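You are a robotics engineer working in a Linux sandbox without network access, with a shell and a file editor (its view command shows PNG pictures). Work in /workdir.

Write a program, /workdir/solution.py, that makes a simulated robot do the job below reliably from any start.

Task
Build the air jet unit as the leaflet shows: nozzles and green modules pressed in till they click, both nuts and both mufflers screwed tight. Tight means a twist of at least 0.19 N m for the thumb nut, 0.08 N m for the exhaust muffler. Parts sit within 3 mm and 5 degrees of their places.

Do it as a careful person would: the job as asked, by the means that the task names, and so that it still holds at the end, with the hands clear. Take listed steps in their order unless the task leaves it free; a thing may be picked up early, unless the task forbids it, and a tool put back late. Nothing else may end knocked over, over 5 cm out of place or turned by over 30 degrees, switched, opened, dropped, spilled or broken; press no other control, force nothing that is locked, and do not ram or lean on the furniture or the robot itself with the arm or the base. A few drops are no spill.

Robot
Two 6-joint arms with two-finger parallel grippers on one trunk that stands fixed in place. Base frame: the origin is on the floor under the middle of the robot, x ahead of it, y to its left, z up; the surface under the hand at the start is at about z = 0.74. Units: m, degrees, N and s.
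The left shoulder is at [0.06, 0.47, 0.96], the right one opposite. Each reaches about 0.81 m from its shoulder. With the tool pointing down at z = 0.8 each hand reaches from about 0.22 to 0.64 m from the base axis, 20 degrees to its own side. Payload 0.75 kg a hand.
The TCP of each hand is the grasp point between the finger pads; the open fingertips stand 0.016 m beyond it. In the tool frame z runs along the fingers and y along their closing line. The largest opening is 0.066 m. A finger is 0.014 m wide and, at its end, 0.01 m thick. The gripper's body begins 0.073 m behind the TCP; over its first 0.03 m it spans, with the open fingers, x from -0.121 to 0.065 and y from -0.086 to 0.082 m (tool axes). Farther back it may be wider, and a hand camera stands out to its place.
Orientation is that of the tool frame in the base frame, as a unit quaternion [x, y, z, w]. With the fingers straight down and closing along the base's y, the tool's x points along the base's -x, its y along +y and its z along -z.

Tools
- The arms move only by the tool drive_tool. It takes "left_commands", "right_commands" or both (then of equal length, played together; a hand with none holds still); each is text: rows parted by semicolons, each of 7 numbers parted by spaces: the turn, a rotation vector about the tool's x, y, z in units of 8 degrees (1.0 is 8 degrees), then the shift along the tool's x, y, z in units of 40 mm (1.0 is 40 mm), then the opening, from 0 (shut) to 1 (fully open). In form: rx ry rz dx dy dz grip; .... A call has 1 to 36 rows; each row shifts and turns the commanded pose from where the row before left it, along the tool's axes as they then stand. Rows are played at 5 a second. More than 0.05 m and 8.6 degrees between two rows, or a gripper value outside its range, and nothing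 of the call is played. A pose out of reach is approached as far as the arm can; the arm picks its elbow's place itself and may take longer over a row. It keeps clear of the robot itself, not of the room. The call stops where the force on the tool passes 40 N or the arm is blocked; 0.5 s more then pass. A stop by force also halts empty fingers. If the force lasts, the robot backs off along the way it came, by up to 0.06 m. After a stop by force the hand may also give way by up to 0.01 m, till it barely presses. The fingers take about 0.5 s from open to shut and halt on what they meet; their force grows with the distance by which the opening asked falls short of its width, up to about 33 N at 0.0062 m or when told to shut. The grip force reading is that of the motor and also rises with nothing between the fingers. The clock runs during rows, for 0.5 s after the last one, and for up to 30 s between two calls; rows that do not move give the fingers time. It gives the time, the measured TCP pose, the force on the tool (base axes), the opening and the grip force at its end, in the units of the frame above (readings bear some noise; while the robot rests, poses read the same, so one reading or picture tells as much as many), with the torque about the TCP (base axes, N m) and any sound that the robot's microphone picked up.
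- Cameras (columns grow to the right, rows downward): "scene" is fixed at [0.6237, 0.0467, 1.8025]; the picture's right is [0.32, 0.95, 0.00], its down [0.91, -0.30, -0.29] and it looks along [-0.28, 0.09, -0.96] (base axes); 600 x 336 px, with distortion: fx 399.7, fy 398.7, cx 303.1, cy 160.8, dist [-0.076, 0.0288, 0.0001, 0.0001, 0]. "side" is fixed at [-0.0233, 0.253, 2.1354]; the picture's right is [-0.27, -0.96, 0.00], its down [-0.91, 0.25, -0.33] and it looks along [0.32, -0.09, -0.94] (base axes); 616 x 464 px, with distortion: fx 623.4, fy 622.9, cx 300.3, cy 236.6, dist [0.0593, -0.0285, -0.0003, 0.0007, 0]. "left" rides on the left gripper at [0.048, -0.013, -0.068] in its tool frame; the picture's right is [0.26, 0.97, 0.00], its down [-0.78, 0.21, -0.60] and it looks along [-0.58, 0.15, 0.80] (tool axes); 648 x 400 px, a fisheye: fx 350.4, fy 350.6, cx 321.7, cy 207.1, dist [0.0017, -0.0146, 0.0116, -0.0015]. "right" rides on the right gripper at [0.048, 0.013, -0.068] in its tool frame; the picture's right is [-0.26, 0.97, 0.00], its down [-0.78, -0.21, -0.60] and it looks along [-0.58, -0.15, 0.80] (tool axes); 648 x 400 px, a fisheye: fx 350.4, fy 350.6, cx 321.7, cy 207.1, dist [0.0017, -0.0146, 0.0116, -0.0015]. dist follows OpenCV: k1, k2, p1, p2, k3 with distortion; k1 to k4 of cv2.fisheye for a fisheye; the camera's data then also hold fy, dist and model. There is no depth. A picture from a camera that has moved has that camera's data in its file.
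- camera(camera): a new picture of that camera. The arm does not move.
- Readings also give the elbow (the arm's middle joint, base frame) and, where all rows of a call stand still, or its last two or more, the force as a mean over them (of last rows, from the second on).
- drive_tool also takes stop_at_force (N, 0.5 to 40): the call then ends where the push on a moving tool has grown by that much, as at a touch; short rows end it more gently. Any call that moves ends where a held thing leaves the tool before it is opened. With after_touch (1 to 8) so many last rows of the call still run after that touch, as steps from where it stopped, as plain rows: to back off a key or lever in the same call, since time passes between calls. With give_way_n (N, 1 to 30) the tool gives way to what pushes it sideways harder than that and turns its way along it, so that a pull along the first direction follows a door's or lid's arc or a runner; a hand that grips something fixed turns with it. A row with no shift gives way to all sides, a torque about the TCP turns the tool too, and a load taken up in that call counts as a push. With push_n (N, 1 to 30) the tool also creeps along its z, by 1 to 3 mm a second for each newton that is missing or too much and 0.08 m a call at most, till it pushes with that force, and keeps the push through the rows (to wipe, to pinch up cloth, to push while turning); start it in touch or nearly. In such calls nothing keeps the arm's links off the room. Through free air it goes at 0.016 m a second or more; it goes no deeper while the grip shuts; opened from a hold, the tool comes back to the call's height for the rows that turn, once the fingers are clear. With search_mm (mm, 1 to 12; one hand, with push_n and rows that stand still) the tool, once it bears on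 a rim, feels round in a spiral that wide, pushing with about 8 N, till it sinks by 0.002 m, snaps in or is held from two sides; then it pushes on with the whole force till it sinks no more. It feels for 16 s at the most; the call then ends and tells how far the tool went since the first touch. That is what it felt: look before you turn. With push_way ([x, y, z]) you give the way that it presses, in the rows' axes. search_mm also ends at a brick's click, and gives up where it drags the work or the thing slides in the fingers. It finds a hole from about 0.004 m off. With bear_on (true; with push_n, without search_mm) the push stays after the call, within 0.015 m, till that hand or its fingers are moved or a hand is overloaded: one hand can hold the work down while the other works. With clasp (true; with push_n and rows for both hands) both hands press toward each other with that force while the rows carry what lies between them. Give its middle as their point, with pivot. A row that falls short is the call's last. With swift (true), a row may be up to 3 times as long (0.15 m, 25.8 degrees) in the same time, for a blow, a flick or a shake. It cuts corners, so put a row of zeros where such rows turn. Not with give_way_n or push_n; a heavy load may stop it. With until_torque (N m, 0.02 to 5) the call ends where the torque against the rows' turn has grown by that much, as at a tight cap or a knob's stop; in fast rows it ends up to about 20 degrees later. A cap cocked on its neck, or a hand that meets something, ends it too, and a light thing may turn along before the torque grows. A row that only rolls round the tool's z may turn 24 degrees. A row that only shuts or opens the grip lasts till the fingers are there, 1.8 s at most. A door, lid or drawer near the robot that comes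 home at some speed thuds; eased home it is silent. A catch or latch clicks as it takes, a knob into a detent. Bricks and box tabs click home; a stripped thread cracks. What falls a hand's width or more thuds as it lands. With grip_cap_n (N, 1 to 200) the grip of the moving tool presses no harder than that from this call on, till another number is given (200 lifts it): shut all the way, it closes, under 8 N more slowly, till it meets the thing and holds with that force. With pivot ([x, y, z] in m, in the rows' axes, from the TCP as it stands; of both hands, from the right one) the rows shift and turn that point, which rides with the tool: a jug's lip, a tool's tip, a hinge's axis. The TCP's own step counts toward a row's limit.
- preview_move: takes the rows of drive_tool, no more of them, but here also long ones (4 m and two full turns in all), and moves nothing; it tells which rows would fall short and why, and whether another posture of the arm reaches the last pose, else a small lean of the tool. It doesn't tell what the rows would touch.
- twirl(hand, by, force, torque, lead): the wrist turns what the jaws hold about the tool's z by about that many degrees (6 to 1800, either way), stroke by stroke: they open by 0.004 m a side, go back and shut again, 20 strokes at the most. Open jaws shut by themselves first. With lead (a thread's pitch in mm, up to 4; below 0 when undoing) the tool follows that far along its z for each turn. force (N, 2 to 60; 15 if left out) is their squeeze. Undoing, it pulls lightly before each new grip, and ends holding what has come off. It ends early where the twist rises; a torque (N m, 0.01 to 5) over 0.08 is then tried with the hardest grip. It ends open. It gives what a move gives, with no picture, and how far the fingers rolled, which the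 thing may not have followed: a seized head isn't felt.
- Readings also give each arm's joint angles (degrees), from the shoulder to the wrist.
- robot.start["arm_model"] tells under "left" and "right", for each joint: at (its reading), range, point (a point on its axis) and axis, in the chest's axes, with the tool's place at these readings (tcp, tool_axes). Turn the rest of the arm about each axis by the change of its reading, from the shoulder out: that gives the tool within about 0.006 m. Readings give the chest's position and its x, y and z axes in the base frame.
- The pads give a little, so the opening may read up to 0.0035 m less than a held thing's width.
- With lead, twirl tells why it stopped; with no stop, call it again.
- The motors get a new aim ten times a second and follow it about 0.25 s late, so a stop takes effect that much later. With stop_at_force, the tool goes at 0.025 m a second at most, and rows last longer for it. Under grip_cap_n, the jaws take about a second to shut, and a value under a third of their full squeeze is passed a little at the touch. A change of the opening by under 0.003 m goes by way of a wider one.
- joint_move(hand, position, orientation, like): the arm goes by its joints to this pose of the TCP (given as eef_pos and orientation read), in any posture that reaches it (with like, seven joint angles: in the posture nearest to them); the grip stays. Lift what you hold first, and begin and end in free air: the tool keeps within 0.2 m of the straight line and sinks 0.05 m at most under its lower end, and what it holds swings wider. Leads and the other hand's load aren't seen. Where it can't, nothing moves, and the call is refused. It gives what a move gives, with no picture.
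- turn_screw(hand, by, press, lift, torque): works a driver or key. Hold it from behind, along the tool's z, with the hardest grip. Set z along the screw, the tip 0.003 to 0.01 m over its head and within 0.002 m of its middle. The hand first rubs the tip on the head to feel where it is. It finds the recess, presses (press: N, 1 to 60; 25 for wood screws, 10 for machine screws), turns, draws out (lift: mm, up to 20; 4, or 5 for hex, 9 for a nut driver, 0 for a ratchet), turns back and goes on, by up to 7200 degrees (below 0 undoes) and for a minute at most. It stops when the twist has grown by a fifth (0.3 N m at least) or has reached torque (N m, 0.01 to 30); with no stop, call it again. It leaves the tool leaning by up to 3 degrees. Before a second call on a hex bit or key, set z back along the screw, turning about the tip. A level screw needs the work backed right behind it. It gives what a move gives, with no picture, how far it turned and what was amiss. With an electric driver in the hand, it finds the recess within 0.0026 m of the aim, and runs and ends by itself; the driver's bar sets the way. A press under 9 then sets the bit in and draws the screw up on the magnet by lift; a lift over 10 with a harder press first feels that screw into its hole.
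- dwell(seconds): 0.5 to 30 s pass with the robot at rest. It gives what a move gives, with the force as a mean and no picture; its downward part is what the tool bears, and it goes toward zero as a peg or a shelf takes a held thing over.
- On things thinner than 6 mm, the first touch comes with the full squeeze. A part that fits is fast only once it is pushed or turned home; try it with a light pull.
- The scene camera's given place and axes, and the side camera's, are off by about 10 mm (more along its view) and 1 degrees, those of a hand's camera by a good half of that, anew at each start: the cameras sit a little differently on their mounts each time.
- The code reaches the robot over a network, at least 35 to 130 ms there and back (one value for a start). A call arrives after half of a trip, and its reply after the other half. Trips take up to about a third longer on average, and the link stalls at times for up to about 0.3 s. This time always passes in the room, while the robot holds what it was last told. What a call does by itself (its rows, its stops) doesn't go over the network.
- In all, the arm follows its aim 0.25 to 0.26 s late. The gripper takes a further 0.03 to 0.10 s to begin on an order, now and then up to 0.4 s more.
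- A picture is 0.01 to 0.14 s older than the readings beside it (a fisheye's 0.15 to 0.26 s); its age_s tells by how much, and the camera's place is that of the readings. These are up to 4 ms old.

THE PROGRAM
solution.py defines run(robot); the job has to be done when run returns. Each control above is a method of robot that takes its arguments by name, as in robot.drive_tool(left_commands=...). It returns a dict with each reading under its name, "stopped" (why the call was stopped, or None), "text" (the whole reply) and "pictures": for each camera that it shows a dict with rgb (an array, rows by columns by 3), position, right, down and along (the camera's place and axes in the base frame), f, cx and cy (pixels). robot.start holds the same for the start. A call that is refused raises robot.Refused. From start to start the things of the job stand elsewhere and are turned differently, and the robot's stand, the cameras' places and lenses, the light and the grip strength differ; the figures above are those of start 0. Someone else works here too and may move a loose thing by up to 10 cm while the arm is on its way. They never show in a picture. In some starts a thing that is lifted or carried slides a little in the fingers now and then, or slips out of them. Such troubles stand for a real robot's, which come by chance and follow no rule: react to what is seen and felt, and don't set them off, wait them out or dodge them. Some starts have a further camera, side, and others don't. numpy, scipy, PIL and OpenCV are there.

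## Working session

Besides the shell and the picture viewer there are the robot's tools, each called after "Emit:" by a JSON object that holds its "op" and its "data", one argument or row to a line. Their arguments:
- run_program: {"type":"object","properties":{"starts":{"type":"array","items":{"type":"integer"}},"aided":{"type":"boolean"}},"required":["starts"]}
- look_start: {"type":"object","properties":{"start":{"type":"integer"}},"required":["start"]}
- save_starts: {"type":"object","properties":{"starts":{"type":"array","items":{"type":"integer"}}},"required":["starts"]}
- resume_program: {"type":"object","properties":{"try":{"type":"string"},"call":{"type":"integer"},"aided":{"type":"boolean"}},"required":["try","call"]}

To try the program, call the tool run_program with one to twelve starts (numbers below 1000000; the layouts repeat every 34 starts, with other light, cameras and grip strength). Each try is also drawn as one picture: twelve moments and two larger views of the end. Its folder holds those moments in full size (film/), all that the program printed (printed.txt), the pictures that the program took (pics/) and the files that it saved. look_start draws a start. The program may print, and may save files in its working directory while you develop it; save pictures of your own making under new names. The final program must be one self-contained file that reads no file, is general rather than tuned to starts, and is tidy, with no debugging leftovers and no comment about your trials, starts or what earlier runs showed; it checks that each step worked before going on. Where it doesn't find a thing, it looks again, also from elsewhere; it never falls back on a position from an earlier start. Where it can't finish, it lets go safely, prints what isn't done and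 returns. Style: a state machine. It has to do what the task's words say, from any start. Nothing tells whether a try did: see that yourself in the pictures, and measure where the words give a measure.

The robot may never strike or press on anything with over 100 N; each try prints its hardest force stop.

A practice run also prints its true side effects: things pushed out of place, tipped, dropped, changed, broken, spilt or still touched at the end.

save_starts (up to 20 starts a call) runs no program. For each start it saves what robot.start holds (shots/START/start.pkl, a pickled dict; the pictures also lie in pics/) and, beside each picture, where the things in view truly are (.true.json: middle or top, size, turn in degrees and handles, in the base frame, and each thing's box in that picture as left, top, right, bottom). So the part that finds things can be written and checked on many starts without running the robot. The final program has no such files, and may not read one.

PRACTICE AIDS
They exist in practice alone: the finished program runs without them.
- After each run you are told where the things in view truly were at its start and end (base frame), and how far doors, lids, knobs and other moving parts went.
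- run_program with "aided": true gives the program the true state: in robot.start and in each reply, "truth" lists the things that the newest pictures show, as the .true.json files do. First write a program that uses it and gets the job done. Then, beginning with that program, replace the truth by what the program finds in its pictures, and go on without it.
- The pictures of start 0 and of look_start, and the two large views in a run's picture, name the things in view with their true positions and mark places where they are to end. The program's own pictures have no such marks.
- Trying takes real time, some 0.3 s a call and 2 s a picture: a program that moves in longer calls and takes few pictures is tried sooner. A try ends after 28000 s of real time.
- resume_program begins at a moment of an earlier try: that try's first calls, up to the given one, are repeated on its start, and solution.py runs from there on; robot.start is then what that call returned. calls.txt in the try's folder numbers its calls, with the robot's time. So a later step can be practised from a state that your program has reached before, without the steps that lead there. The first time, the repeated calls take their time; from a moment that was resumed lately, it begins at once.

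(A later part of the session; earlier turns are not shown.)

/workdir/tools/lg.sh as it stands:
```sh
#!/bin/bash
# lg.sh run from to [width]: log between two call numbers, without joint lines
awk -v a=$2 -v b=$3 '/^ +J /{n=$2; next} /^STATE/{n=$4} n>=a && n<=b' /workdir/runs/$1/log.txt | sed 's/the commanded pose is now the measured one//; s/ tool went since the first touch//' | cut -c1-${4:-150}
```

View /workdir/runs/029_start150/film.png

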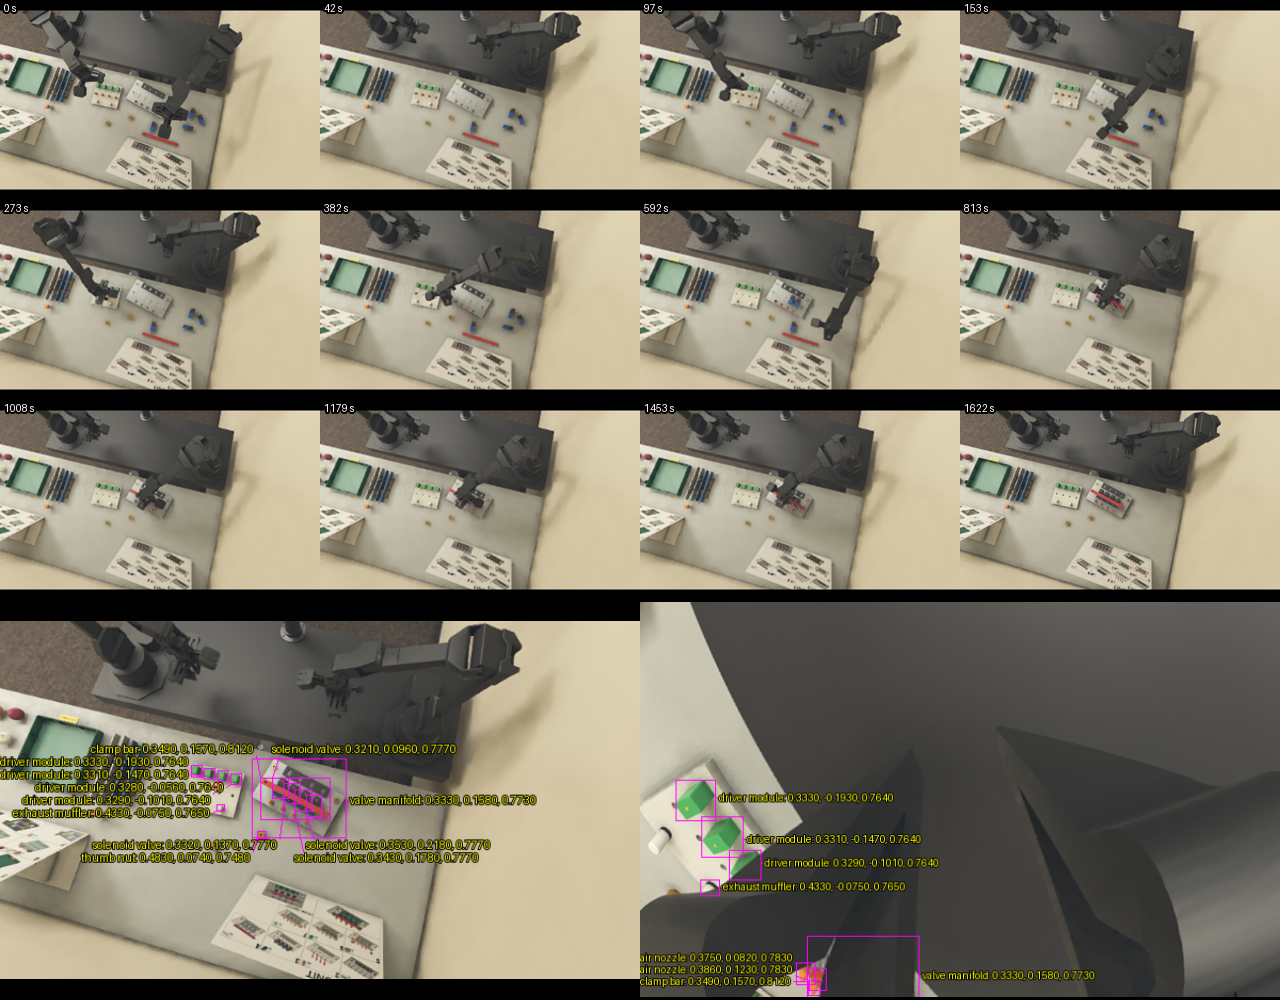

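```bash
cd /workdir; ls runs/029_start150/pics | grep -c true; ls runs/029_start150/film | head -20; cat src/d_hand.py; head -c 600 shots/$(ls shots | head -1)/pics/000_scene.true.json
```

```text
0
00_0s.png
01_42s.png
02_97s.png
03_153s.png
04_273s.png
05_382s.png
06_592s.png
07_813s.png
08_1008s.png
09_1179s.png
10_1453s.png
11_1622s.png
from c_kin import *


# ---------------------------------------------------------------- the hand

FULL_OPENING = 0.066
TIP_X, TIP_Z = 4.0, 16.0


def finger_slice(z, width, side, grow=0.0):
    """A finger's cross-section at a height z (mm) in the tool's frame."""
    back = TIP_Z - z
    x, half = TIP_X - 0.091 * back, 5.0 + 0.268 * back + grow
    inner = width / MM / 2 + 0.098 * back - grow
    outer = inner + 1.65 + 0.348 * back + 2 * grow
    rim = half + 0.018 * back
    return np.array([[x + half, inner, z], [x - half, inner, z], [x - rim, outer, z], [x + rim, outer, z]]) * [MM, side * MM, MM]


def finger_tips(width):
    """The fingers' ends, whose outline tells where the camera sits."""
    tips = [Solid(finger_slice(TIP_Z, width, side), finger_slice(-20, width, side), "finger") for side in (-1, 1)]
    for tip in tips:
        real = tip.faces.max(1) < 5
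        tip.points, tip.ways, tip.faces = tip.points[real], tip.ways[real], tip.faces[real]
    return tips


def finger_shades(width):
    """The fingers and their roots, a little oversize: what they may hide from the camera."""
    shades = []
    for side in (-1, 1):
        shades.append(Solid(finger_slice(TIP_Z + 0.5, width, side, 0.3), finger_slice(-60, width, side, 1.0), None))
        shades.append(box(-2, side * (width / MM / 2 + 28), -70, -27, 40, 36, None))
    return shades


def nominal_mount(side):
    along, right = unit(np.array([-0.5767, 0.153 * side, 0.8025])), np.array([0.256 * side, 0.9667, 0])
    right = unit(right - along * (right @ along))
    return pose((0.0477, -0.0126 * side, -0.0681), np.c_[right, np.cross(along, right), along])


def find_mount(mount, shots):
    """The camera's pose on the hand, from pictures of the fingers at several openings."""
    spread, pivot = spread_of(5, 0.3), pose(mount[:3, 3])
    prior = np.linalg.inv(spread)
    views = [(picture, mount, [Body(finger_tips(width), np.eye(4))], (), pivot) for picture, width in shots]
    guesses = [match(*view, spread, start=[0, 0, z, 0, 0, 0]) for view in views[:3] for z in (-0.008, 0, 0.008)]
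    step = max(guesses, key=lambda fit: fit.score * fit.count).step
    for reach in (14, 9, 6, 4, 3, 2.5, 2.5):
        offset, strength, slope = (np.concatenate(part) for part in
                                   zip(*(Outline(*view, step).edges(step, reach) for view in views)))
        weight = np.clip((strength - 0.12) / 0.4, 0, 1) / (1 + (offset / (0.5 * reach)) ** 2) ** 2
        step = step + np.linalg.solve(prior + slope.T @ (slope * weight[:, None]), slope.T @ (weight * offset) - prior @ step)
    return inv(pivot @ nudge(step) @ inv(pivot)) @ mount, float(np.mean((np.abs(offset) < 1) & (strength > 0.2)))
{"time_s": 0.0, "things": [{"name": "valve manifold", "centre": [0.369, 0.171, 0.773], "size": [0.27, 0.15, 0.067], "yaw": 68.0, "tilt": 0, "foot_top_z": [0.74, 0.807], "box": [267, 147, 371, 209]}, {"name": "solenoid valve", "centre": [0.433, 0.552, 0.756], "size": [0.024, 0.06, 0.033], "yaw": 164.0, "tilt": 0, "foot_top_z": [0.74, 0.773], "box": [444, 150, 471, 163]}, {"name": "solenoid valve", "centre": [0.358, 0.386, 0.756], "size": [0.024, 0.06, 0.033], "yaw": 155.0, "tilt": 0, "foot_top_z": [0.74, 0.773], "box": [380, 144, 404, 156]}, {"name": "solenoid valve", "centre": [0.551, 0.079, 0
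```

```bash
cd /workdir; for r in runs/02[5-9]_start*; do echo -n "$(basename $r): "; awk '/^STATE sink_bar/{s=1;n=0} /^STATE/ && !/sink_bar/{if(s){printf "%d ", n}; s=0} s&&/sunk/{n++}' $r/log.txt; awk '/^STATE align.*bar/{s=1} /^STATE sink_bar/{if(s&&!d){printf " | %s", l; d=1}} s&&/load bar/&&!/slid$/{l=$0}' $r/log.txt; echo; done
```

```text
025_start100: 5  |    load bar 0.94 151 [ 0.07  0.19 -0.34] [-0.32  0.25 -0.05] 
025_start68: 1  |    load bar 1.0 157 [0.06 0.11 0.26] [-0.31 -0.15  0.02] 
025_start69: 1  |    load bar 0.94 150 [ 0.06  0.08 -0.06] [-0.14  0.04  0.11] 
025_start74: 1  |    load bar 0.92 146 [-0.42  0.09 -0.73] [-0.08 -0.21  0.03] 
025_start79: 1  |    load bar 0.98 134 [ 0.55 -0.05  2.02] [-0.29 -0.3   0.28] 
025_start80: 5  |    load bar 0.99 148 [-0.31  0.12 -1.55] [ 0.04  0.26 -0.03] 
025_start83: 1  |    load bar 1.0 150 [-0.45  0.05 -0.63] [-0.03 -0.42  0.09] 
025_start85: 1  |    load bar 0.98 142 [-0.42  0.08 -1.43] [-0.09 -0.23  0.09] 
025_start86: 3  |    load bar 1.0 140 [-0.51  0.14 -0.81] [-0.24  0.15  0.08] 
025_start90: 
025_start95: 3  |    load bar 1.0 151 [-0.05  0.11 -0.62] [0.   0.09 0.  ] 
025_start97: 1  |    load bar 0.99 155 [-0.2   0.02  0.16] [-0.09  0.02  0.05] 
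026_start104: 2  |    load bar 1.0 124 [-0.25 -0.02  0.36] [-0.05  0.07  0.05] 
026_start105: 3  |    load bar 0.96 138 [-0.34  0.08 -0.55] [-0.13  0.2  -0.05] 
026_start106: 3  |    load bar 0.99 155 [-0.05  0.2  -1.67] [-0.2   0.24 -0.1 ] 
026_start107: 1  |    load bar 0.95 145 [-0.26  0.1  -0.33] [-0.2  -0.15 -0.21] 
026_start108: 1  |    load bar 1.0 125 [-0.06  0.08 -0.24] [-0.08  0.13 -0.1 ] 
026_start109: 1  |    load bar 0.96 124 [-0.31  0.11 -0.89] [-0.07  0.45  0.14] 
026_start110: 1  |    load bar 0.91 134 [-0.13  0.13 -1.06] [-0.14  0.29 -0.13] 
026_start111: 1  |    load bar 0.96 145 [-0.09  0.04  0.01] [-0.07 -0.29 -0.02] 
026_start112: 1  |    load bar 1.0 157 [-0.19  0.09 -0.61] [-0.03 -0.09  0.22] 
026_start113: 5 1  |    load bar 0.99 120 [ 0.38 -0.08  1.65] [-0.   -0.9   0.32] 
026_start124: 
026_start129: 1  |    load bar 1.0 161 [-0.12  0.01  0.08] [-0.05  0.16 -0.08] 
027_start22: 
028_start22: 
029_start149: 2  |    load bar 1.0 130 [-0.01 -0.    0.58] [-0.1  -0.31  0.08] 
029_start150: 6 4 6 6 6 6 6 6 6 6 6  |    load bar 0.92 110 [-0.12  0.16 -2.03] [-0.08  0.82 -0.42] 
029_start152: 1  |    load bar 0.98 140 [-0.16  0.    1.12] [-0.2  -0.16  0.24] 
029_start155: 1  |    load bar 0.99 159 [-0.39 -0.    0.13] [-0.1  -0.1   0.05] 
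029_start156: 1  |    load bar 1.0 147 [-0.1   0.02 -0.57] [-0.04 -0.1   0.08] 
029_start157: 6 4  |    load bar 0.38 110 [-0.29 -0.07 -0.66] [ 0.26 -1.3   0.41] 
029_start158: 1  |    load bar 0.98 161 [-0.08  0.03  0.3 ] [-0.08 -0.25  0.11] 
029_start159: 1  |    load bar 0.96 146 [-0.25  0.1  -0.96] [-0.07  0.03 -0.07] 
029_start160: 1  |    load bar 1.0 129 [-0.03  0.08 -0.28] [-0.16 -0.16 -0.01] 
029_start161: 1  |    load bar 1.0 153 [-0.43  0.04  0.27] [-0.2  -0.27  0.01] 
029_start162: 2  |    load bar 0.96 156 [0.06 0.11 0.36] [-0.23 -0.49  0.1 ] 
029_start164: 3  |    load bar 0.94 157 [-0.12  0.06 -0.55] [-0.1   0.45 -0.21] 
```

```bash
cd /workdir; for r in runs/01[0-9]_start* runs/02[0-4]_start*; do [ -f $r/log.txt ] && awk -v r=$(basename $r) '/^STATE/{s=($0~/ bar$/)} s&&/STOP.*(search|felt|spiral|sank|rim)/{print r, substr($0,1,330)} s&&/pressed/{print r, $0}' $r/log.txt; done | head -30; grep -h "STOP" runs/029_start155/log.txt | sed 's/.*\] //' | sed 's/[0-9.-]\+/N/g' | sort | uniq -c | sort -rn | cut -c1-330 | head
```

```text
015_start4    STOP left [-0.9  0.9  3. ] the left tool went since the first touch: [-0.0007, -0.0006, -0.0061] | stopped in row 3 (left hand): it sank and bears again, or is held from two sides; the commanded pose is now the measured one
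015_start4    pressed 7 2.95
015_start8    STOP left [-0.6  0.7  1.2] the left tool went since the first touch: [-0.0002, -0.0009, -0.01] | stopped in row 3 (left hand): it sank and bears again, or is held from two sides; the commanded pose is now the measured one
015_start8    pressed 7 -0.88
017_start1    STOP left [-0.7  0.8  1.1] the left tool went since the first touch: [0.0013, 0.0001, -0.0102] | stopped in row 3 (left hand): it sank and bears again, or is held from two sides; the commanded pose is now the measured one
017_start1    pressed 7 -0.1
017_start14    STOP left [-2.4  1.4 -0.7] the left tool went since the first touch: [-0.0008, 0.0024, -0.006] | stopped in row 3 (left hand): it sank and bears again, or is held from two sides; the commanded pose is now the measured one
017_start14    pressed 7 15.36
017_start14    STOP left [-1.4  1.7 -0.2] the left tool went since the first touch: [-0.004, -0.0003, -0.007] | stopped in row 3 (left hand): it sank and bears again, or is held from two sides; the commanded pose is now the measured one
017_start14    pressed 7 8.22
017_start4    pressed 7 20.98
017_start4    STOP left [-2.3  1.3  0.8] the left tool went since the first touch: [0.0021, 0.0037, -0.0123] | stopped in row 3 (left hand): it sank and bears again, or is held from two sides; the commanded pose is now the measured one
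017_start4    pressed 7 8.06
017_start4    STOP left [-1.2  1.3  0.2] the left tool went since the first touch: [0.0009, 0.0002, -0.0101] | stopped in row 3 (left hand): it sank and bears again, or is held from two sides; the commanded pose is now the measured one
017_start4    pressed 7 -1.38
017_start6    STOP left [-1.6 -0.1 -0.3] the left tool went since the first touch: [-0.0025, 0.0008, -0.0164] | stopped in row 3 (left hand): it sank and bears again, or is held from two sides; the commanded pose is now the measured one
017_start6    pressed 7 -0.91
018_start11    pressed 7 -2.47
018_start11    pressed 7 -4.6
018_start14    STOP left [-0.9  0.5  0.9] the left tool went since the first touch: [0.0001, 0.0005, -0.006] | stopped in row 3 (left hand): it sank and bears again, or is held from two sides; the commanded pose is now the measured one
018_start14    pressed 7 0.88
018_start14    pressed 7 -1.16
018_start14    pressed 7 -1.3
018_start14    pressed 7 -1.31
018_start14    pressed 7 -1.62
018_start14    pressed 7 -2.42
018_start14    STOP left [-0.3  0.2 -1.6] the left tool went since the first touch: [0.0, -0.0003, -0.0067] | stopped in row 3 (left hand): it sank and bears again, or is held from two sides; the commanded pose is now the measured one
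018_start14    pressed 7 -8.46
018_start14    pressed 7 -0.77
018_start14    pressed 7 -1.08
      9 the left tool went since the first touch: [N, N, N]
      5 | heard: snap | stops so far: N, the hardest at N N | stopped in row N (left hand): it sank and bears again, or is held from two sides; the commanded pose is now the measured one
      4 stops so far: N, the hardest at N N | stopped in row N (left hand): the torque grew by the amount asked; the commanded pose is now the measured one
      3 | stops so far: N, the hardest at N N
      2 | stopped in row N (left hand): it sank and bears again, or is held from two sides; the commanded pose is now the measured one
      2 | heard: snap | stopped in row N (left hand): it sank and bears again, or is held from two sides; the commanded pose is now the measured one
      1 | stops so far: N, the hardest at N N | stopped in row N (left hand): it sank and bears again, or is held from two sides; the commanded pose is now the measured one
      1 stops so far: N, the hardest at N N | stopped in row N (left hand): the force on the tool passed its limit at N N (the readings are from after the stop); the commanded pose is now the measured one
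      1 
```

```bash
cd /workdir; tools/lg.sh 029_start162 490 620 170 | grep -v "slid$" | head -60; tail -5 runs/029_start162/printed.txt | cut -c1-200
```

```text
   pic 107 call 491 right
   load nut 0.87 69 [-0.79 -0.11 -0.13] [ 0.08 -0.08 -0.18] 
   settled 1 [0.65 0.78 0.48] [-0.04 -0.02 -0.18]
   lower -0.98 1.48 [-0.3 -0.9 -0.1]
   lower -3 -0.36 [-0.1  0.9  0.5]
   lower -4.5 -0.48 [ 0.4 -0.3  2.1]
   lower -6.0 -0.51 [-4.1 -7.4  5.2]
   pic 108 call 500 right
   obs nut 0.96 105 [ 0.11 -1.37 -2.06] [-0.22  0.06  1.36]
STATE choose call 500 t 943.9 fit nut
   pick 0.1 left tilt 0.0 across 26 [303.51 141.88 761.  ]
STATE approach call 500 t 943.9 fit nut
   pic 109 call 505 left
   obs nut 0.94 97 [-1.14 -1.06 -0.75] [0.04 0.07 0.84]
STATE grip call 505 t 953.9 fit nut
   settled 1 [-0.28  0.02 -0.82] [0.52 0.08 0.14]
   shut 24.7 32.7 [-0.7  1.7 -0.8]
STATE lift call 509 t 959.1 fit nut
SETBACK call 510 lift the nut has left the fingers
STATE recover call 510 t 961.3 fit nut
      [511] ['heard: thud']
STATE retrieve call 512 t 964.6 fit nut
   pic 110 call 514 left
   obs manifold 0.86 546 [-1.83  2.02 -1.39] [-0.05  0.08  0.03]
   pic 111 call 517 left
   obs manifold 0.91 629 [-0.68 -0.72 -1.02] [-0.2   0.03 -0.  ]
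   fallen 0.0 0.0 0 0.0 0 0.0 [303.1  141.39 740.  ] 0.0
   pic 112 call 524 left
   pic 113 call 527 left
   fallen 1.43 0.58 21 0.03 1 0.55 [856.22 234.56 753.33] 124.54
   fallen 1.38 0.54 28 0.05 2 0.35 [852.34 226.83 740.1 ] 52.25
   fallen 1.34 0.53 27 0.0 0 0.57 [857.61 229.41 748.51] 99.71
   fallen 1.21 0.51 24 0.0 0 0.59 [847.61 240.99 740.69] 45.21
   fallen 1.18 0.51 25 0.02 1 0.44 [838.83 234.9  753.96] 125.41
   fallen 1.15 0.51 25 0.0 0 0.35 [841.68 241.13 752.5 ] 120.96
   fallen 1.11 0.51 21 0.0 0 0.32 [846.79 240.79 741.08] 41.99
   fallen 1.11 0.53 18 0.03 1 0.57 [846.04 227.18 745.1 ] 83.66
   fallen 0.95 0.47 21 0.0 0 0.38 [850.56 233.09 735.28] 3.04
   fallen 0.92 0.49 21 0.0 0 0.44 [849.26 233.23 757.24] 153.15
   pic 114 call 532 right
   fallen 2.63 0.78 21 0.67 18 0.64 [ 659.53 -493.4   747.3 ] 87.8
   fallen 2.29 0.71 22 0.64 18 0.69 [ 668.66 -504.14  736.02] 1.44
   fallen 2.16 0.71 20 0.64 21 0.59 [ 669.72 -510.54  740.48] 50.9
   fallen 1.91 0.68 19 0.65 17 0.62 [ 672.68 -506.74  739.98] 47.96
   fallen 1.81 0.68 17 0.73 16 0.67 [ 672.76 -504.89  755.41] 133.76
   fallen 1.76 0.66 19 0.63 19 0.62 [ 656.   -497.79  745.57] 81.92
   fallen 1.74 0.65 17 0.65 13 0.68 [ 658.78 -500.13  742.81] 48.6
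   fallen 1.57 0.63 17 0.6 18 0.65 [ 666.9  -510.99  740.32] 47.99
   fallen 1.45 0.61 17 0.59 16 0.59 [ 658.55 -507.02  755.45] 135.12
   fallen 1.44 0.62 16 0.62 16 0.63 [ 674.53 -502.99  740.71] 52.32
   pic 115 call 535 right
   detour [0.03 0.05 0.08 0.11 0.1  0.11 0.09 0.11 0.11 0.09 0.06 0.05 0.03]
   pic 116 call 538 right
   detour [ 0.04  0.05  0.05  0.05  0.04  0.03 -0.02 -0.06 -0.11 -0.15 -0.2  -0.24 -0.27]
   pic 117 call 543 left
   fallen 2.37 0.75 18 0.67 16 0.76 [ 371.05 -392.3   751.4 ] 91.41
   fallen 2.25 0.71 20 0.65 17 0.68 [ 385.25 -379.94  757.49] 128.37
   fallen 2.25 0.71 20 0.77 20 0.72 [ 384.29 -394.16  742.77] 46.27
   fallen 2.22 0.74 17 0.67 16 0.65 [ 370.44 -386.83  752.53] 97.99
   fallen 2.1 0.73 16 0.75 18 0.73 [ 387.61 -380.45  751.91] 91.68
SETBACK call 680 retrieve the nut was not found
SETBACK call 787 retrieve the nut was not found
SETBACK call 892 retrieve the nut was not found
Stopped, since the nut was not found. Not done: fit nut, run down nut, tighten nut, tighten nut, tighten nut, fit module, fit module, fit module, fit module, fit muffler, fit muffler, tighten muffler,
END calls 895 t 1789.1 pics 210 left 13
```

```bash
cd /workdir; cat src/k_bench.py
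```

```text
from j_plan import *


# ------------------------------------------------- moving about and looking

TRANSIT = TABLE + 0.125
SWEEP = [np.array([x, y, TABLE]) for x in (0.33, 0.58) for y in (-0.25, 0.0, 0.25, 0.5)]
# Views that tell an arm's errors: the tool's height (m), roll and pitch (degrees), and the opening (mm).
CALIBRATION = ((0.19, 0, 0, 66), (0.14, 60, 0, 46), (0.14, -60, 0, 26), (0.16, 0, -20, 10), (0.13, 120, 0, 66))


def raised(T, by):
    return shifted(T, UP * by * MM)


class Bench:
    """The things on the table, and the ways of moving among them and of finding them."""

    def __init__(self, robot):
        self.robot, self.belief = robot, Belief()
        self.arms = [Arm(robot, self.belief, name) for name in SIDES]
        for arm in self.arms:
            arm.relax()
        self.parked, self.things, self.avoided = set(), [], []
        self.known = np.zeros((0, 3))
        self.overview, self.overview_fresh, self.overview_error = None, False, np.eye(4)
        self.table = np.ones(BENCH_SHAPE, np.uint8)
        self.airspace = np.ones(BENCH_SHAPE)

    def bodies(self, but=None):
        """All that is known to stand on the table, but for one thing or one part."""
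        return [body for thing in self.things if thing is not but for body in thing.bodies(but=but)]

    def room(self, but=None, more=()):
        return Room([*self.bodies(but), *self.avoided, *more], self.airspace)

    def nearest_arm(self, point):
        return min(self.arms, key=lambda arm: norm((point - arm.shoulder)[:2]))

    def way(self, arm, target):
        """Poses that lead over everything on the table to a target, and keep the hand from what stands around it."""
        start, room = arm.tool(), Room([], self.airspace)
        if norm((target - start)[:2, 3]) < 0.012 and norm(spin_vector(inv(start) @ target)) < 6 * DEG:
            return [target]
        high = [within_reach(arm.shoulder, shifted(T, UP * max(TRANSIT - T[2, 3], 0))) for T in (start, target)]
        points = np.vstack([BODY_RIM, corners_of([Body(arm.load.kind.solids, arm.load.at)])]) if arm.load else BODY_RIM
        out = room.overhang(np.array([glide(arm.shoulder, *high, k / 12) for k in range(13)]), points)
        detour = []
        if out.max() > max(out[0], out[-1], -0.015) + 0.005:
            inward = [np.array([0.36, 0.2 * arm.side, T[2, 3]]) - T[:3, 3] for T in high]
            detour = [shifted(T, unit(way) * min(norm(way), 0.14)) for T, way in zip(high, inward)]
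            log("   detour", out)  # DEV
        return [high[0], high[0], *detour, high[1], high[1], target]

    def park(self, arm):
        """Folds an arm away over the robot's own stand."""
        if arm not in self.parked:
            facing = about(2, -88 * DEG * arm.side)
            arm.move(*self.way(arm, pose(arm.shoulder + facing @ [0.25, 0, -0.04], facing @ TOOL_DOWN)))
            self.parked.add(arm)

    def travel(self, arm, target, roughly=False):
        """Brings a hand to rest at a pose, or roughly as near as it reaches; the other arm makes room first."""
        for other in self.arms:
            if other is not arm:
                self.park(other)
        self.parked.discard(arm)
        if not arm.go(*self.way(arm, target), rest=1):
            if arm.stopped or not roughly:
                raise Hindered("the %s hand was stopped on its way" % arm.name)
            arm.drive([STILL] * 2)

    def view(self, arm, point, height, roll=0, pitch=0):
        """Takes a picture of a point, from as near above it as the hand can safely get."""
        out, turn = point - arm.shoulder, about(2, roll * DEG) @ TOOL_DOWN @ about(1, pitch * DEG)
        shifts, poses, price = lattice((-0.3, 0.3), (-0.3, 0.3), 0, 0.02), [], []
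        for lean in (0, 12, 24, -15, -30):
            ideal = pose(turn=about(1, -lean * DEG)) @ pose(turn[:, 0] * [0.035, 0.035, 0] + UP * height, turn)
            ideal[:3, 3] *= height / ideal[2, 3]
            poses += [shifted(flat(*point[:2], TABLE, math.atan2(out[1], out[0])) @ ideal, shift) for shift in shifts]
            price += [(norm(shift) / 0.06) ** 2 + (lean / 20) ** 2 for shift in shifts]
        price = Room([], self.airspace).price(arm, np.array(poses), 66) + price
        self.travel(arm, poses[price.argmin()], roughly=True)
        return arm.shoot()

    def look_down(self):
        """Takes the overhead picture, with both arms out of its way."""
        for arm in self.arms:
            self.park(arm)
        self.arms[0].drive([STILL])
        self.overview, self.overview_fresh = Picture(self.robot.camera(camera="scene")["pictures"]["scene"]), True
        self.chart()

    def overview_camera(self):
        return self.overview_error @ self.overview.given

    def register_overview(self):
        """Corrects the overhead camera's pose by the things that the hands have placed."""
        pivot = pose(corners_of(self.bodies()).mean(0))
        fit = match(self.overview, self.overview.given, self.bodies(), (), pivot, spread_of((18, 18, 12), (0.5, 0.5, 1)))
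        log("   overview", fit.score, fit.count, fit.step[:3] / MM, fit.step[3:] / DEG)  # DEV
        if good(fit, 0.4):
            self.overview_error = inv(pivot @ nudge(fit.step) @ inv(pivot))
        self.known = corners_of(self.bodies())
        self.chart()

    def chart(self):
        self.table = bare_table(TopView(self.overview, self.overview_camera(), TABLE), self.known)
        self.airspace = airspace_over(self.table)

    def stands(self):
        """Places on the bare table where a part might be set down."""
        inner = cv2.erode(self.table, disc(0.016))[::10, ::10] > 0
        return [pose(point) for point in bench_points(TABLE)[::10, ::10][inner] if point[0] < 0.62]

    def taken(self, at):
        """Whether a known thing stands at that place."""
        point = at[:3, 3] + UP * 7 * MM
        return any(solid.distance(apply(inv(T), point[None]))[0] < 4 * MM for solids, T in self.bodies() for solid in solids)

    def on_table(self, at):
        outline = convex_patch(bench_points(TABLE)[self.table > 0])
        return cv2.pointPolygonTest(outline, ((at[:2, 3] - BENCH_LOW)[::-1] / CELL * 16).tolist(), True) * CELL / 16 > -0.03

    def confirm(self, thing, guess):
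        """Looks closely at where a thing may be; if it is there or near, it is known from then on."""
        arm = self.nearest_arm(guess[:3, 3])
        if not arm.load:
            arm.set_opening(66)
        picture = self.view(arm, guess[:3, 3], 0.15 if thing.single else 0.2)
        near = [at for at in sightings(picture, arm.camera(), arm.shades(), thing, 0.35) if norm((at - guess)[:3, 3]) < 0.16]
        fits = []
        for at in [at for at in [guess, *near] if not self.taken(at)][:5]:
            thing.put(at, 8, 6)
            fits.append((at, fit_thing(arm, picture, thing, self.bodies())[2]))
        for at, _ in sorted((pair for pair in fits if good(pair[1])), key=lambda pair: -merit(pair[1])):
            thing.put(at, 8, 6)
            if observe(arm, picture, thing, self.bodies()) and not self.taken(thing.at()):
                self.things.append(thing)
                self.known = np.vstack([self.known, corners_of(thing.bodies())])
                self.chart()
                log("found", thing.kind.name, thing.at()[:2, 3] / MM, yaw_of(thing.at()) / DEG)  # DEV
                return True
        return False

    def views(self):
        """Pictures to search in, each with its camera and what shades it: from overhead, then from the hands."""
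        if self.overview_fresh:
            yield self.overview, self.overview_camera(), ()
        self.look_down()
        yield self.overview, self.overview_camera(), ()
        for point in SWEEP:
            arm = self.nearest_arm(point)
            yield self.view(arm, point, 0.22), arm.camera(), arm.shades()

    def find(self, thing, last=None):
        """Searches for a thing, first around where it last was, till a hand's camera has seen it closely."""
        if thing in self.things:
            self.things.remove(thing)
        if last is not None and self.confirm(thing, last):
            thing.hard_to_see = norm((thing.at() - last)[:3, 3]) < 4 * MM
            return True
        for view in self.views():
            guesses = [at for at in sightings(*view, thing, 0.45 if thing.single else 0.35) if self.on_table(at) and not self.taken(at)]
            if any(self.confirm(thing, guess) for guess in guesses[:3]):
                return True
        return False

    def grounds(self):
        return [Body(thing.solids, thing.at()) for thing in self.things]

    def adopt(self, kind, at):
        """Enters a part at that pose: with the thing that it rests on, or as a thing of its own."""
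        middle = apply(at, middle_of(kind))
        for thing, ground in zip(self.things, self.grounds()):
            if ground_under(middle, [ground]) > TABLE + MM:
                thing.parts.append(Part(kind, inv(thing.at()) @ at))
                return thing
        thing = Thing(self.belief, kind)
        thing.put(at, 1.5, 2)
        thing.parts[0].at = inv(thing.at()) @ at
        self.things.append(thing)
        return thing

    def forget(self, thing, part):
        thing.parts.remove(part)
        if thing.single:
            self.things.remove(thing)

    def leads(self, kind, view, near):
        """Unexplained patches of a part's paint in a view, the nearest to a point first."""
        picture, camera, shades = view
        known = [Body([solid for solid in solids if solid.paint != "grey"], at) for solids, at in self.bodies()]
        points = [point for point in blobs(picture, camera, [*shades, *known], kind) if self.on_table(pose(point))]
        return sorted(points, key=lambda point: norm((point - near)[:2]))[:6]

    def fallen_at(self, kind, views, points, guesses=()):
        """The pose in which two views show a part in line with one of some points, or None."""
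        ways = [at for point in points for at in ways_to_lie(kind, views[0][1][:3, 3], point, self.grounds())]
        return fit_fallen(kind, [*guesses, *ways], [(picture, camera, [*shades, *self.bodies()]) for picture, camera, shades in views])

    def examine(self, kind, point, guesses=()):
        """Looks from two sides for a fallen part about a point: whether it is there, and the views."""
        arm, views = self.nearest_arm(point), []
        arm.set_opening(66)
        for roll in (0, 70):
            picture = self.view(arm, point, 0.15, roll)
            for thing in self.things:
                if not thing.single and norm((thing.at()[:3, 3] - point)[:2]) < 0.16:
                    thing.loosen(1.5, 1)
                    observe(arm, picture, thing, self.bodies(but=thing))
            views.append((picture, arm.camera(), arm.shades()))
        points = [lead for lead in self.leads(kind, views[0], point) if norm((lead - point)[:2]) < 0.07]
        at = self.fallen_at(kind, views, points[:3], guesses)
        if at is not None:
            at = laid_down(kind, at, self.grounds())
            self.adopt(kind, at)
            log("found fallen", kind.name, at[:3, 3] / MM, lean_of(at) / DEG)  # DEV
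        return at is not None, views

    def find_fallen(self, kind, last, origin):
        """Searches for a part that may lie anyhow: where it was last, at the place it came from, then all over."""
        tried = [last[:3, 3] * [1, 1, 0] + UP * TABLE]
        found, views = self.examine(kind, tried[0], [origin])
        for view in () if found else itertools.chain(views, self.views()):
            for point in self.leads(kind, view, tried[0]):
                new = all(norm((point - other)[:2]) > 0.02 for other in tried)
                if new and (not view[0].fisheye or self.fallen_at(kind, [view, view], [point]) is not None):
                    tried.append(point)
                    if self.examine(kind, point)[0]:
                        return True
        return found

    def calibrate(self):
        """Works out each arm's joint errors and its camera's place, from pictures of the known things."""
        shots, count = [], len(CALIBRATION) + 1
        for arm in self.arms:
            near, far = sorted(self.things, key=lambda thing: norm((thing.at()[:3, 3] - arm.shoulder)[:2]))
            for thing, (height, roll, pitch, opening) in [*((near, view) for view in CALIBRATION), (far, CALIBRATION[0])]:
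                arm.set_opening(opening)
                shots.append((arm, thing, self.view(arm, thing.at()[:3, 3], height, roll, pitch), arm.joints, arm.width))
            arm.mount, score = find_mount(nominal_mount(arm.side), [(shot[2], shot[4]) for shot in shots if shot[0] is arm])
            log("mount", arm.name, score, step_of(inv(nominal_mount(arm.side)) @ arm.mount) / np.repeat([MM, DEG], 3))  # DEV
        now, before = [(arm, arm.joints, arm.width) for arm in self.arms], self.belief.mean.copy()
        for first in (0, 1, 2, 4):
            self.belief.mean = before.copy()
            order = sorted(range(len(shots)), key=lambda k: (k // count, (k - first) % count))
            agreed = [self.reconcile([shots[k] for k in order]) for _ in range(2)][-1]
            if agreed:
                break
        for arm, arm.joints, arm.width in now:
            self.belief.fade(arm.wander, WANDER, 0)
            self.belief.fade(arm.errors, JOINT_ERROR, float(agreed))
        return agreed

    def reconcile(self, shots):
        """Learns the joint errors and the things' places anew from some pictures; False if these disagree."""
        for arm in self.arms:
            self.belief.doubt(arm.errors, JOINT_ERROR)
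        for thing in self.things:
            thing.put(thing.at(), 20, 3)
        missed = 0
        for arm, thing, picture, arm.joints, arm.width in shots:
            self.belief.fade(arm.wander, WANDER, 0)
            missed += not observe(arm, picture, thing, self.bodies(but=thing))
        log("offsets", *[arm.offsets() / DEG for arm in self.arms], *[t.at()[:2, 3] / MM for t in self.things], missed)  # DEV
        return missed <= 1

    def look(self, arm, thing):
        """A picture from where the hand is, to learn from a thing in it; None if that is no longer there."""
        picture = arm.shoot()
        for shift, turn, least in ((0.3, 0.1, 0.3 if thing.hard_to_see else 0.5), (6, 3, 0.55 if thing.single else 0.35)):
            thing.loosen(shift, turn * (3 if thing.single else 1))
            if observe(arm, picture, thing, self.bodies(but=thing), least):
                return picture
        return None
```

```bash
cd /workdir; cat src/j_plan.py
```

```text
from i_lost import *


# --------------------------------------------------------------- planning

TILTS, BACKWARD_TILTS = (0, 6, 12, 18, 24, 30, 36, 42, 48), (-10, -18, -26)
STAND_FRONT, STAND_TOP, ARM_FOOT = 0.168, 0.89, 0.085
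PICK_PLAY, DROP_PLAY = 14, 6
MARGINS = ((0, np.inf), (2, 8.0), (4, 1.0), (8, 0.3), (14, 0.1))
HOP = 1.0
BAR_SWING = 236 ** 2 / 12

Grasp = namedtuple("Grasp", "at across price")


def grasp_at(kind, hold, tilt):
    """The tool's pose in a part's frame, leaning about the closing line so as to reach farther."""
    x, y, yaw, across, price = hold
    lowest = 8 * math.cos(tilt) + 7 * abs(math.sin(tilt))
    at = spot(x, y, kind.tips + lowest, yaw) @ pose(turn=TOOL_DOWN @ about(1, -tilt)) @ spot(0, 0, -8)
    return Grasp(at, across, price + 1.0 * (tilt < 0))


def rolled_grasp(kind, hold, tilt, gap):
    """A grasp from the side or from below, with the fingertips a gap (mm) over what the part lies or stands on."""
    x, y, yaw, across, price = hold
    corners = apply(inv(spot(x, y, 0, yaw)), corners_of([Body(kind.solids, np.eye(4))])) / MM
    c, s = abs(math.cos(tilt)), abs(math.sin(tilt))
    depth = min(8, ((corners[:, 0] * np.sign(tilt)).max() - gap - 7 * c) / max(s, 0.01))
    clear = depth * c + 7 * s + gap
    z = max(kind.solids, key=lambda solid: solid.radius).middle[2] / MM - (7 - depth) * s * math.cos(tilt)
    if c > 0.5:
        z = max(z, clear) if math.cos(tilt) > 0 else min(z, corners[:, 2].max() - clear)
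    at = spot(x, y, z, yaw) @ pose(turn=TOOL_DOWN @ about(1, -tilt)) @ spot(0, 0, depth - TIP_Z)
    return Grasp(at, across, price + gap - 1.3)


def rolled_grasps(kind):
    angles = [(side * tilt, 1.3) for tilt in (40, 50, 70, 90, 110, 130, 140, 160, 180) for side in (1, -1)]
    return [rolled_grasp(kind, hold, tilt * DEG, gap) for hold in kind.holds for tilt, gap in angles + [(90, 3.5), (-90, 3.5)]]


def grasps_of(kind):
    return [grasp_at(kind, hold, tilt * DEG) for hold in kind.holds for tilt in TILTS + BACKWARD_TILTS]


def twins_of(kind):
    """The turns after which a part fits as before."""
    return np.array([spot(0, 0, 0, yaw) for yaw in range(0, 360, kind.turns or 15)])


def tilt_of(tool):
    return math.pi - lean_of(tool)


# The left gripper's underside, in its tool frame: the rail, the bracket behind it, the camera before it, and the wrist.
BODY_FACE = np.vstack([lattice((-21, 21), (-86, 86), -70, 14), lattice((33, 33), (-30, 30), -91, 14),
                       lattice((-96, -40), (-32, 32), -78, 16), lattice((35, 35), (-35, 35), -130, 14),
                       *(lattice((x, x), (-32, 32), z, 16) for x, z in ((-108, -85), (-121, -97), (-121, -120))),
                       *(lattice((x, x), (-31, -3), z, 10) for x, z in ((33, -77), (44, -73), (55, -66), (67, -76)))]) * MM
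BODY_RIM = np.array([(x, side * y, z) for x, y, low in ((-121, 40, -97), (-45, 86, -73), (45, 86, -73), (68, 30, -73))
                     for side in (-1, 1) for z in (low, low - 30)]) * MM
FINGER_RIM = lattice((-20, 20), (-45, 45), 0, 90) * MM
WRIST_RIM = lattice((-45, 45), (-45, 45), -215, 90) * MM


def hand_points(arm, opening):
    """Points on the fingers' skin and on the gripper's underside, for an opening in mm."""
    points = []
    for back in (0, 8, 16, 24, 34, 46, 60):
        half, thick = max(7, 5 + 0.34 * back), max(10, 2 + 0.48 * back)
        ring = lattice((-half, half), (opening / 2, opening / 2 + thick), TIP_Z - back, 14)
        points += [ring, ring * [1, -1, 1]]
    return np.vstack([np.vstack(points) * MM, BODY_FACE * [1, arm.side, 1]])


def spread_out(poses, points):
    """Each of the points in each of the poses."""
    poses = poses.astype(np.float32)
    return (poses[:, :3, :3] @ points.T.astype(np.float32) + poses[:, :3, 3:]).transpose(0, 2, 1)


def closeness(arm, poses):
    """The price of the gripper's coming so near the robot's own stand and the foot of its arm, as the robot reads it."""
    nearest = poses[poses[:, 0, 3].argmin()]
    read = forward(arm.shoulder, inverse(arm.shoulder, nearest) - arm.offsets())
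    rim = spread_out(poses, np.vstack([BODY_RIM, FINGER_RIM])) + apply(read - nearest, (0, 0, -0.085))
    gaps = np.minimum(np.where(rim[..., 2] < STAND_TOP, rim[..., 0] - STAND_FRONT, 1),
                      np.linalg.norm((rim - arm.shoulder)[..., :2], axis=-1) - ARM_FOOT).min(1)
    return np.where(gaps < 0, np.inf, 9 * ramp(gaps, 0.028, 0) ** 2)


class Room:
    """What stands in the hands' way: the known things as a map of heights, and the edge of the bare bench."""

    def __init__(self, bodies, airspace):
        self.airspace = airspace.ravel()
        top = np.full(BENCH_SHAPE, TABLE, np.float32)
        for corners in sorted((apply(at, s.corners) for solids, at in bodies for s in solids), key=lambda c: c[:, 2].max()):
            cv2.fillConvexPoly(top, convex_patch(corners), float(corners[:, 2].max() + MM), shift=4)
        self.tops = [(cv2.dilate(top, disc(margin * MM)).ravel(), price) for margin, price in MARGINS]
        self.ceiling = top.max()

    def crowding(self, poses, points):
        """The price of bringing these points so near the known things, for each pose."""
        spread = spread_out(poses, points)
        which, low = np.nonzero(spread[..., 2] < self.ceiling)
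        spread = spread[which, low]
        cells, price = cell_of(spread), np.zeros(len(poses))
        for top, dearness in self.tops:
            price[np.unique(which[top[cells] > spread[:, 2]])] += dearness
        return price

    def standing(self, kind, poses):
        """The price of a part's standing in each of these poses."""
        corners = corners_of([Body(kind.solids, np.eye(4))]) / MM
        low, high = corners.min(0), corners.max(0)
        points = np.vstack([lattice(*zip(low[:2] - 2, high[:2] + 2), z, 8) for z in np.linspace(low[2], high[2], 3)]) * MM
        return self.crowding(pose(UP * 3.5 * MM) @ poses, points) + 10 * ramp(self.overhang(poses, points), 0, 0.03)

    def overhang(self, poses, points=BODY_RIM):
        """How far the gripper stands out beyond the bare bench; the leaflet behind it leans away."""
        rim = spread_out(poses, points)
        rim[..., 0] -= 0.25 * (rim[..., 2] - TABLE)
        return -self.airspace[cell_of(rim)].min(1)

    def price(self, arm, poses, opening):
        """How awkward each of these tool poses is for an arm; inf where it can't be taken."""
        span = span_of(arm.shoulder, poses)
        price = np.full(len(poses), np.inf)
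        near = np.flatnonzero((span < 0.597) & (poses[:, 2, 2] < -math.cos(56 * DEG)) & (np.abs(poses[:, 2, 1]) < 0.42))
        q = inverse(arm.shoulder, poses[near]) - arm.offsets()
        elbow_out = np.sin(q[:, 1]) * np.sin(q[:, 0]) * arm.side * UPPER_ARM[2] * (q[:, 1] < 0)
        q = np.abs(q) / DEG
        able = ((q[:, 1:5] < (69.7, 84, 70, 120)).all(1) & (q[:, 4] > 14) & (q[:, 5] < np.minimum(166, 172 - q[:, 3]))
                & (elbow_out < 0.085) & (self.overhang(poses[near], WRIST_RIM) < np.maximum(self.overhang(poses[near]), 0)))
        if not able.any():
            return price
        near, q = near[able], q[able]
        out = self.overhang(poses[near])
        price[near] = (0.5 * ramp(span[near], 0.58, 0.597) ** 2 + 0.1 * (q[:, 5] / 180) ** 2 + 0.3 * ramp(q[:, 4], 30, 14)
                       + 7 * ramp(q[:, 1], 66, 69.7) ** 2
                       + self.crowding(poses[near], hand_points(arm, opening))
                       + (np.maximum(out + 0.02, 0) / 0.03) ** 2 + closeness(arm, poses[near]))
        for failed in arm.failed_at:
            price += 2.0 * (np.abs(poses - failed)[:, :3].max(1) < (0.3, 0.3, 0.07, 0.015)).all(1)
            met = self.overhang(failed[None])[0]
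            price[near] += 3.0 * (met > 0.012) * (out > met - 0.012)
        return price


class Route:
    """The cheapest way for a part into its seat: directly, or set down and taken anew on the way.

    A part that has toppled is rolled upright by quarter turns, with the hand leaning to one side and then to the other.
    """

    def __init__(self, arms, room, kind, seat, places, toppled=False):
        self.arms, self.room, self.kind, self.seat = arms, room, kind, seat
        self.grasps, self.twins = grasps_of(kind), twins_of(kind)
        stands = [place @ spot(0, 0, 0, yaw) for place in places for yaw in range(0, kind.turns or 1, 15)]
        if toppled:
            self.grasps += rolled_grasps(kind)
            lying = [spot(0, 0, 0, yaw) @ rest for rest in lying_rests(kind) for yaw in range(0, 360, 30)]
            stands += [place @ rest for place in places[::3] if place[2, 3] < TABLE + MM for rest in lying]
        stands = np.array(stands).reshape(-1, 4, 4)
        self.stands = stands[room.standing(kind, stands) < 0.35]
        self.direct = {arm: np.array([self.seating(arm, grasp).min() for grasp in self.grasps]) for arm in arms}
        self.onward, self.from_stand = self.direct, None

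    def prices(self, arm, places, grasp, play):
        """The price of a grasp on a part at each of these places, for each of its twins."""
        poses = (places[:, None] @ (self.twins @ grasp.at)).reshape(-1, 4, 4)
        price = self.room.price(arm, poses, min(grasp.across + play, FULL_OPENING / MM))
        price += 0.25 * (np.arccos(np.clip(-poses[:, 2, 2], -1, 1)) / (30 * DEG)) ** 2 + (poses[:, 2, 1] / 0.15) ** 2
        return price.reshape(len(places), -1) + grasp.price

    def seating(self, arm, grasp):
        """Seating wants an upright hand, and rather the one that knows the manifold."""
        let_go_at = self.seat @ spot(0, 0, 0 if self.kind.fastening == "click" else min(self.kind.entry, 6))
        return (self.prices(arm, let_go_at[None], grasp, DROP_PLAY)[0] + 2 * grasp.price
                + (tilt_of(grasp.at) / (18 * DEG)) ** 2 + (0.7 if arm is not self.arms[0] else 0))

    def allow_stands(self):
        """Works out what it costs to go on from each stand, and so with each grasp."""
        at_stand = {arm: np.array([self.prices(arm, self.stands, grasp, PICK_PLAY).min(1) for grasp in self.grasps])
                    for arm in self.arms}
        for _ in range(5):
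            self.from_stand = HOP + np.min([(at_stand[arm] + self.onward[arm][:, None]).min(0) for arm in self.arms], axis=0)
            self.onward = {arm: np.minimum(self.direct[arm], (at_stand[arm] + self.from_stand).min(1)) for arm in self.arms}

    def pick(self, place):
        """The best way to take the part from a place: price, arm, grasp, and the twin turn that it is taken by."""
        taking = {arm: np.array([self.prices(arm, place[None], grasp, PICK_PLAY)[0] for grasp in self.grasps])
                  for arm in self.arms}

        def best():
            totals = [(taking[arm] + self.onward[arm][:, None], arm) for arm in self.arms]
            total, arm = min(totals, key=lambda pair: pair[0].min())
            k, twin = np.unravel_index(total.argmin(), total.shape)
            return total.min(), arm, self.grasps[k], self.twins[twin]

        if best()[0] > HOP and self.from_stand is None and len(self.stands):
            self.allow_stands()
        return best()

    def drop(self, arm, grasp, aside=False):
        """Where to bring the part with the grasp that it is held by: price, place, and whether that is its seat."""
        price = self.seating(arm, grasp) + (np.inf if aside else 0)
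        choice = (price.min(), self.seat @ self.twins[price.argmin()], True)
        if choice[0] > HOP and len(self.stands):
            if self.from_stand is None:
                self.allow_stands()
            price = self.prices(arm, self.stands, grasp, DROP_PLAY) + self.from_stand[:, None]
            k, twin = np.unravel_index(price.argmin(), price.shape)
            if price.min() < choice[0]:
                choice = (price.min(), self.stands[k] @ self.twins[twin], False)
        return choice


Haul = namedtuple("Haul", "price arm opening start end leaves")


def reaching_hands(arm, point, turns):
    """Tool poses that lean out toward a point, each with the lowest edge of its fingertips at the origin."""
    out = point - arm.shoulder
    return np.array([flat(yaw=math.atan2(out[1], out[0]) + turn * DEG) @ pose(turn=TOOL_DOWN @ about(1, -tilt * DEG)) @ spot(-7, 0, -TIP_Z)
                     for tilt in (*TILTS[2:], 54) for turn in turns])


def best_haul(arm, route, opening, starts, price, pull, passes):
    """The best of some starts for a straight pull, during which the part passes through some poses."""
    price = price + route.room.standing(route.kind, np.array(passes)).sum()
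    for share in (0.5, 1):
        price = price + route.room.price(arm, pose(pull * share) @ starts, opening)
    k = price.argmin()
    onward = route.pick(passes[-1])[0] if price[k] < np.inf else 0
    return Haul(HOP + price[k] + onward, arm, opening, starts[k], shifted(starts[k], pull), passes[-1])


def rakes(arm, route, lies):
    """Ways of drawing a far bar nearer by one end, with shut fingers set behind it; it swings about its far part."""
    bar = Room([Body(BAR.solids, lies)], route.room.airspace)
    at = flat(*apply(lies, middle_of(BAR))[:2], TABLE, math.atan2(lies[1, 0], lies[0, 0]))
    near, side = np.sign(apply(inv(at), arm.shoulder)[:2])
    hands = reaching_hands(arm, at[:3, 3], (-30, -15, 0, 15, 30))
    for x, behind in itertools.product(near * np.array([60, 90, 104]), (26, 32, 42)):
        starts, pivot = pose(apply(at, (x * MM, -side * behind * MM, 3 * MM))) @ hands, -BAR_SWING / x
        price = bar.crowding(starts, hand_points(arm, 0)) + route.room.price(arm, starts, 0) + 0.5 * (abs(x) > 100)
        for pull in (30, 50, 70, 90) if price.min() < np.inf else ():
            swung = [at @ spot(pivot, 0, 0, share * side * math.atan(pull / (x - pivot)) / DEG) @ spot(-pivot, 0, 0) for share in (0.5, 1)]
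            yield best_haul(arm, route, 0, starts, price, at[:3, 1] * side * (behind + pull - 16) * MM, swung)


def tugs(arm, route, lies):
    """Ways of pinching a far part with the very fingertips, however it lies, and dragging it nearer."""
    part, size = Room([Body(route.kind.solids, lies)], route.room.airspace), max(solid.radius for solid in route.kind.solids)
    hands, ways = reaching_hands(arm, lies[:3, 3], range(-60, 61, 10)), []
    for solid in [solid for solid in route.kind.solids if solid.radius > 0.7 * size]:
        middle, widths = apply(lies, solid.middle), np.ptp(apply(lies, solid.corners) @ hands[:, :3, 1].T, axis=0)
        tips = hands[:, :3, 3] + hands[:, :3, 2] * TIP_Z * MM
        for depth, opening in itertools.product((6, 0), (42, 54, 66)):
            starts = hands.copy()
            starts[:, :2, 3] += middle[:2] - tips[:, :2] + unit(hands[:, :2, 2]) * depth * MM
            starts[:, 2, 3] += np.maximum(middle[2] - tips[:, 2], TABLE + 3 * MM)
            price = part.crowding(starts, hand_points(arm, opening)) + route.room.price(arm, starts, opening)
            ways.append((opening, starts, price + (widths - widths.min()) / (8 * MM) + 2.5 - depth / 4))
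    opening, starts, price = min(ways, key=lambda way: way[2].min())
    inward = unit((arm.shoulder - lies[:3, 3]) * [1, 1, 0])
    for turn, length in itertools.product((0, -35, 35, -70, 70), (0.03, 0.06, 0.09)) if price.min() < np.inf else ():
        pull = about(2, turn * DEG) @ inward * length
        yield best_haul(arm, route, opening, starts, price, pull, [shifted(lies, pull * share) for share in (0.5, 1)])


Strokes = namedtuple("Strokes", "arm grasp first last")


def arcs(arm, room, seat, grasp):
    """The stretches of clockwise turn about a seat, in degrees, through which an arm can keep a grasp."""
    turns = np.arange(0, 720, 5)
    poses = np.array([seat @ spot(0, 0, 0, -turn) @ grasp.at for turn in turns])
    able = np.r_[False, room.price(arm, poses, grasp.across + 10) < 6, False]
    ends = np.flatnonzero(np.diff(able)).reshape(-1, 2)
    return [(turns[first], turns[last - 1]) for first, last in ends]


def plan_strokes(arms, room, kind, seat):
    """The way of working a threaded part with the longest strokes; an upright hand need only roll."""
    plans = [((last - first) * (0.9 if arm is not arms[0] else 1) / (1 + (tilt != 0) + abs(tilt) / 20), Strokes(arm, grasp, first, last))
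             for tilt, grasp in zip(TILTS + BACKWARD_TILTS, grasps_of(kind)) for arm in arms for first, last in arcs(arm, room, seat, grasp)
             if last - first >= 30]
    if not plans:
        raise Setback("no hand can turn the " + kind.name)
    return max(plans, key=lambda plan: plan[0])[1]
```

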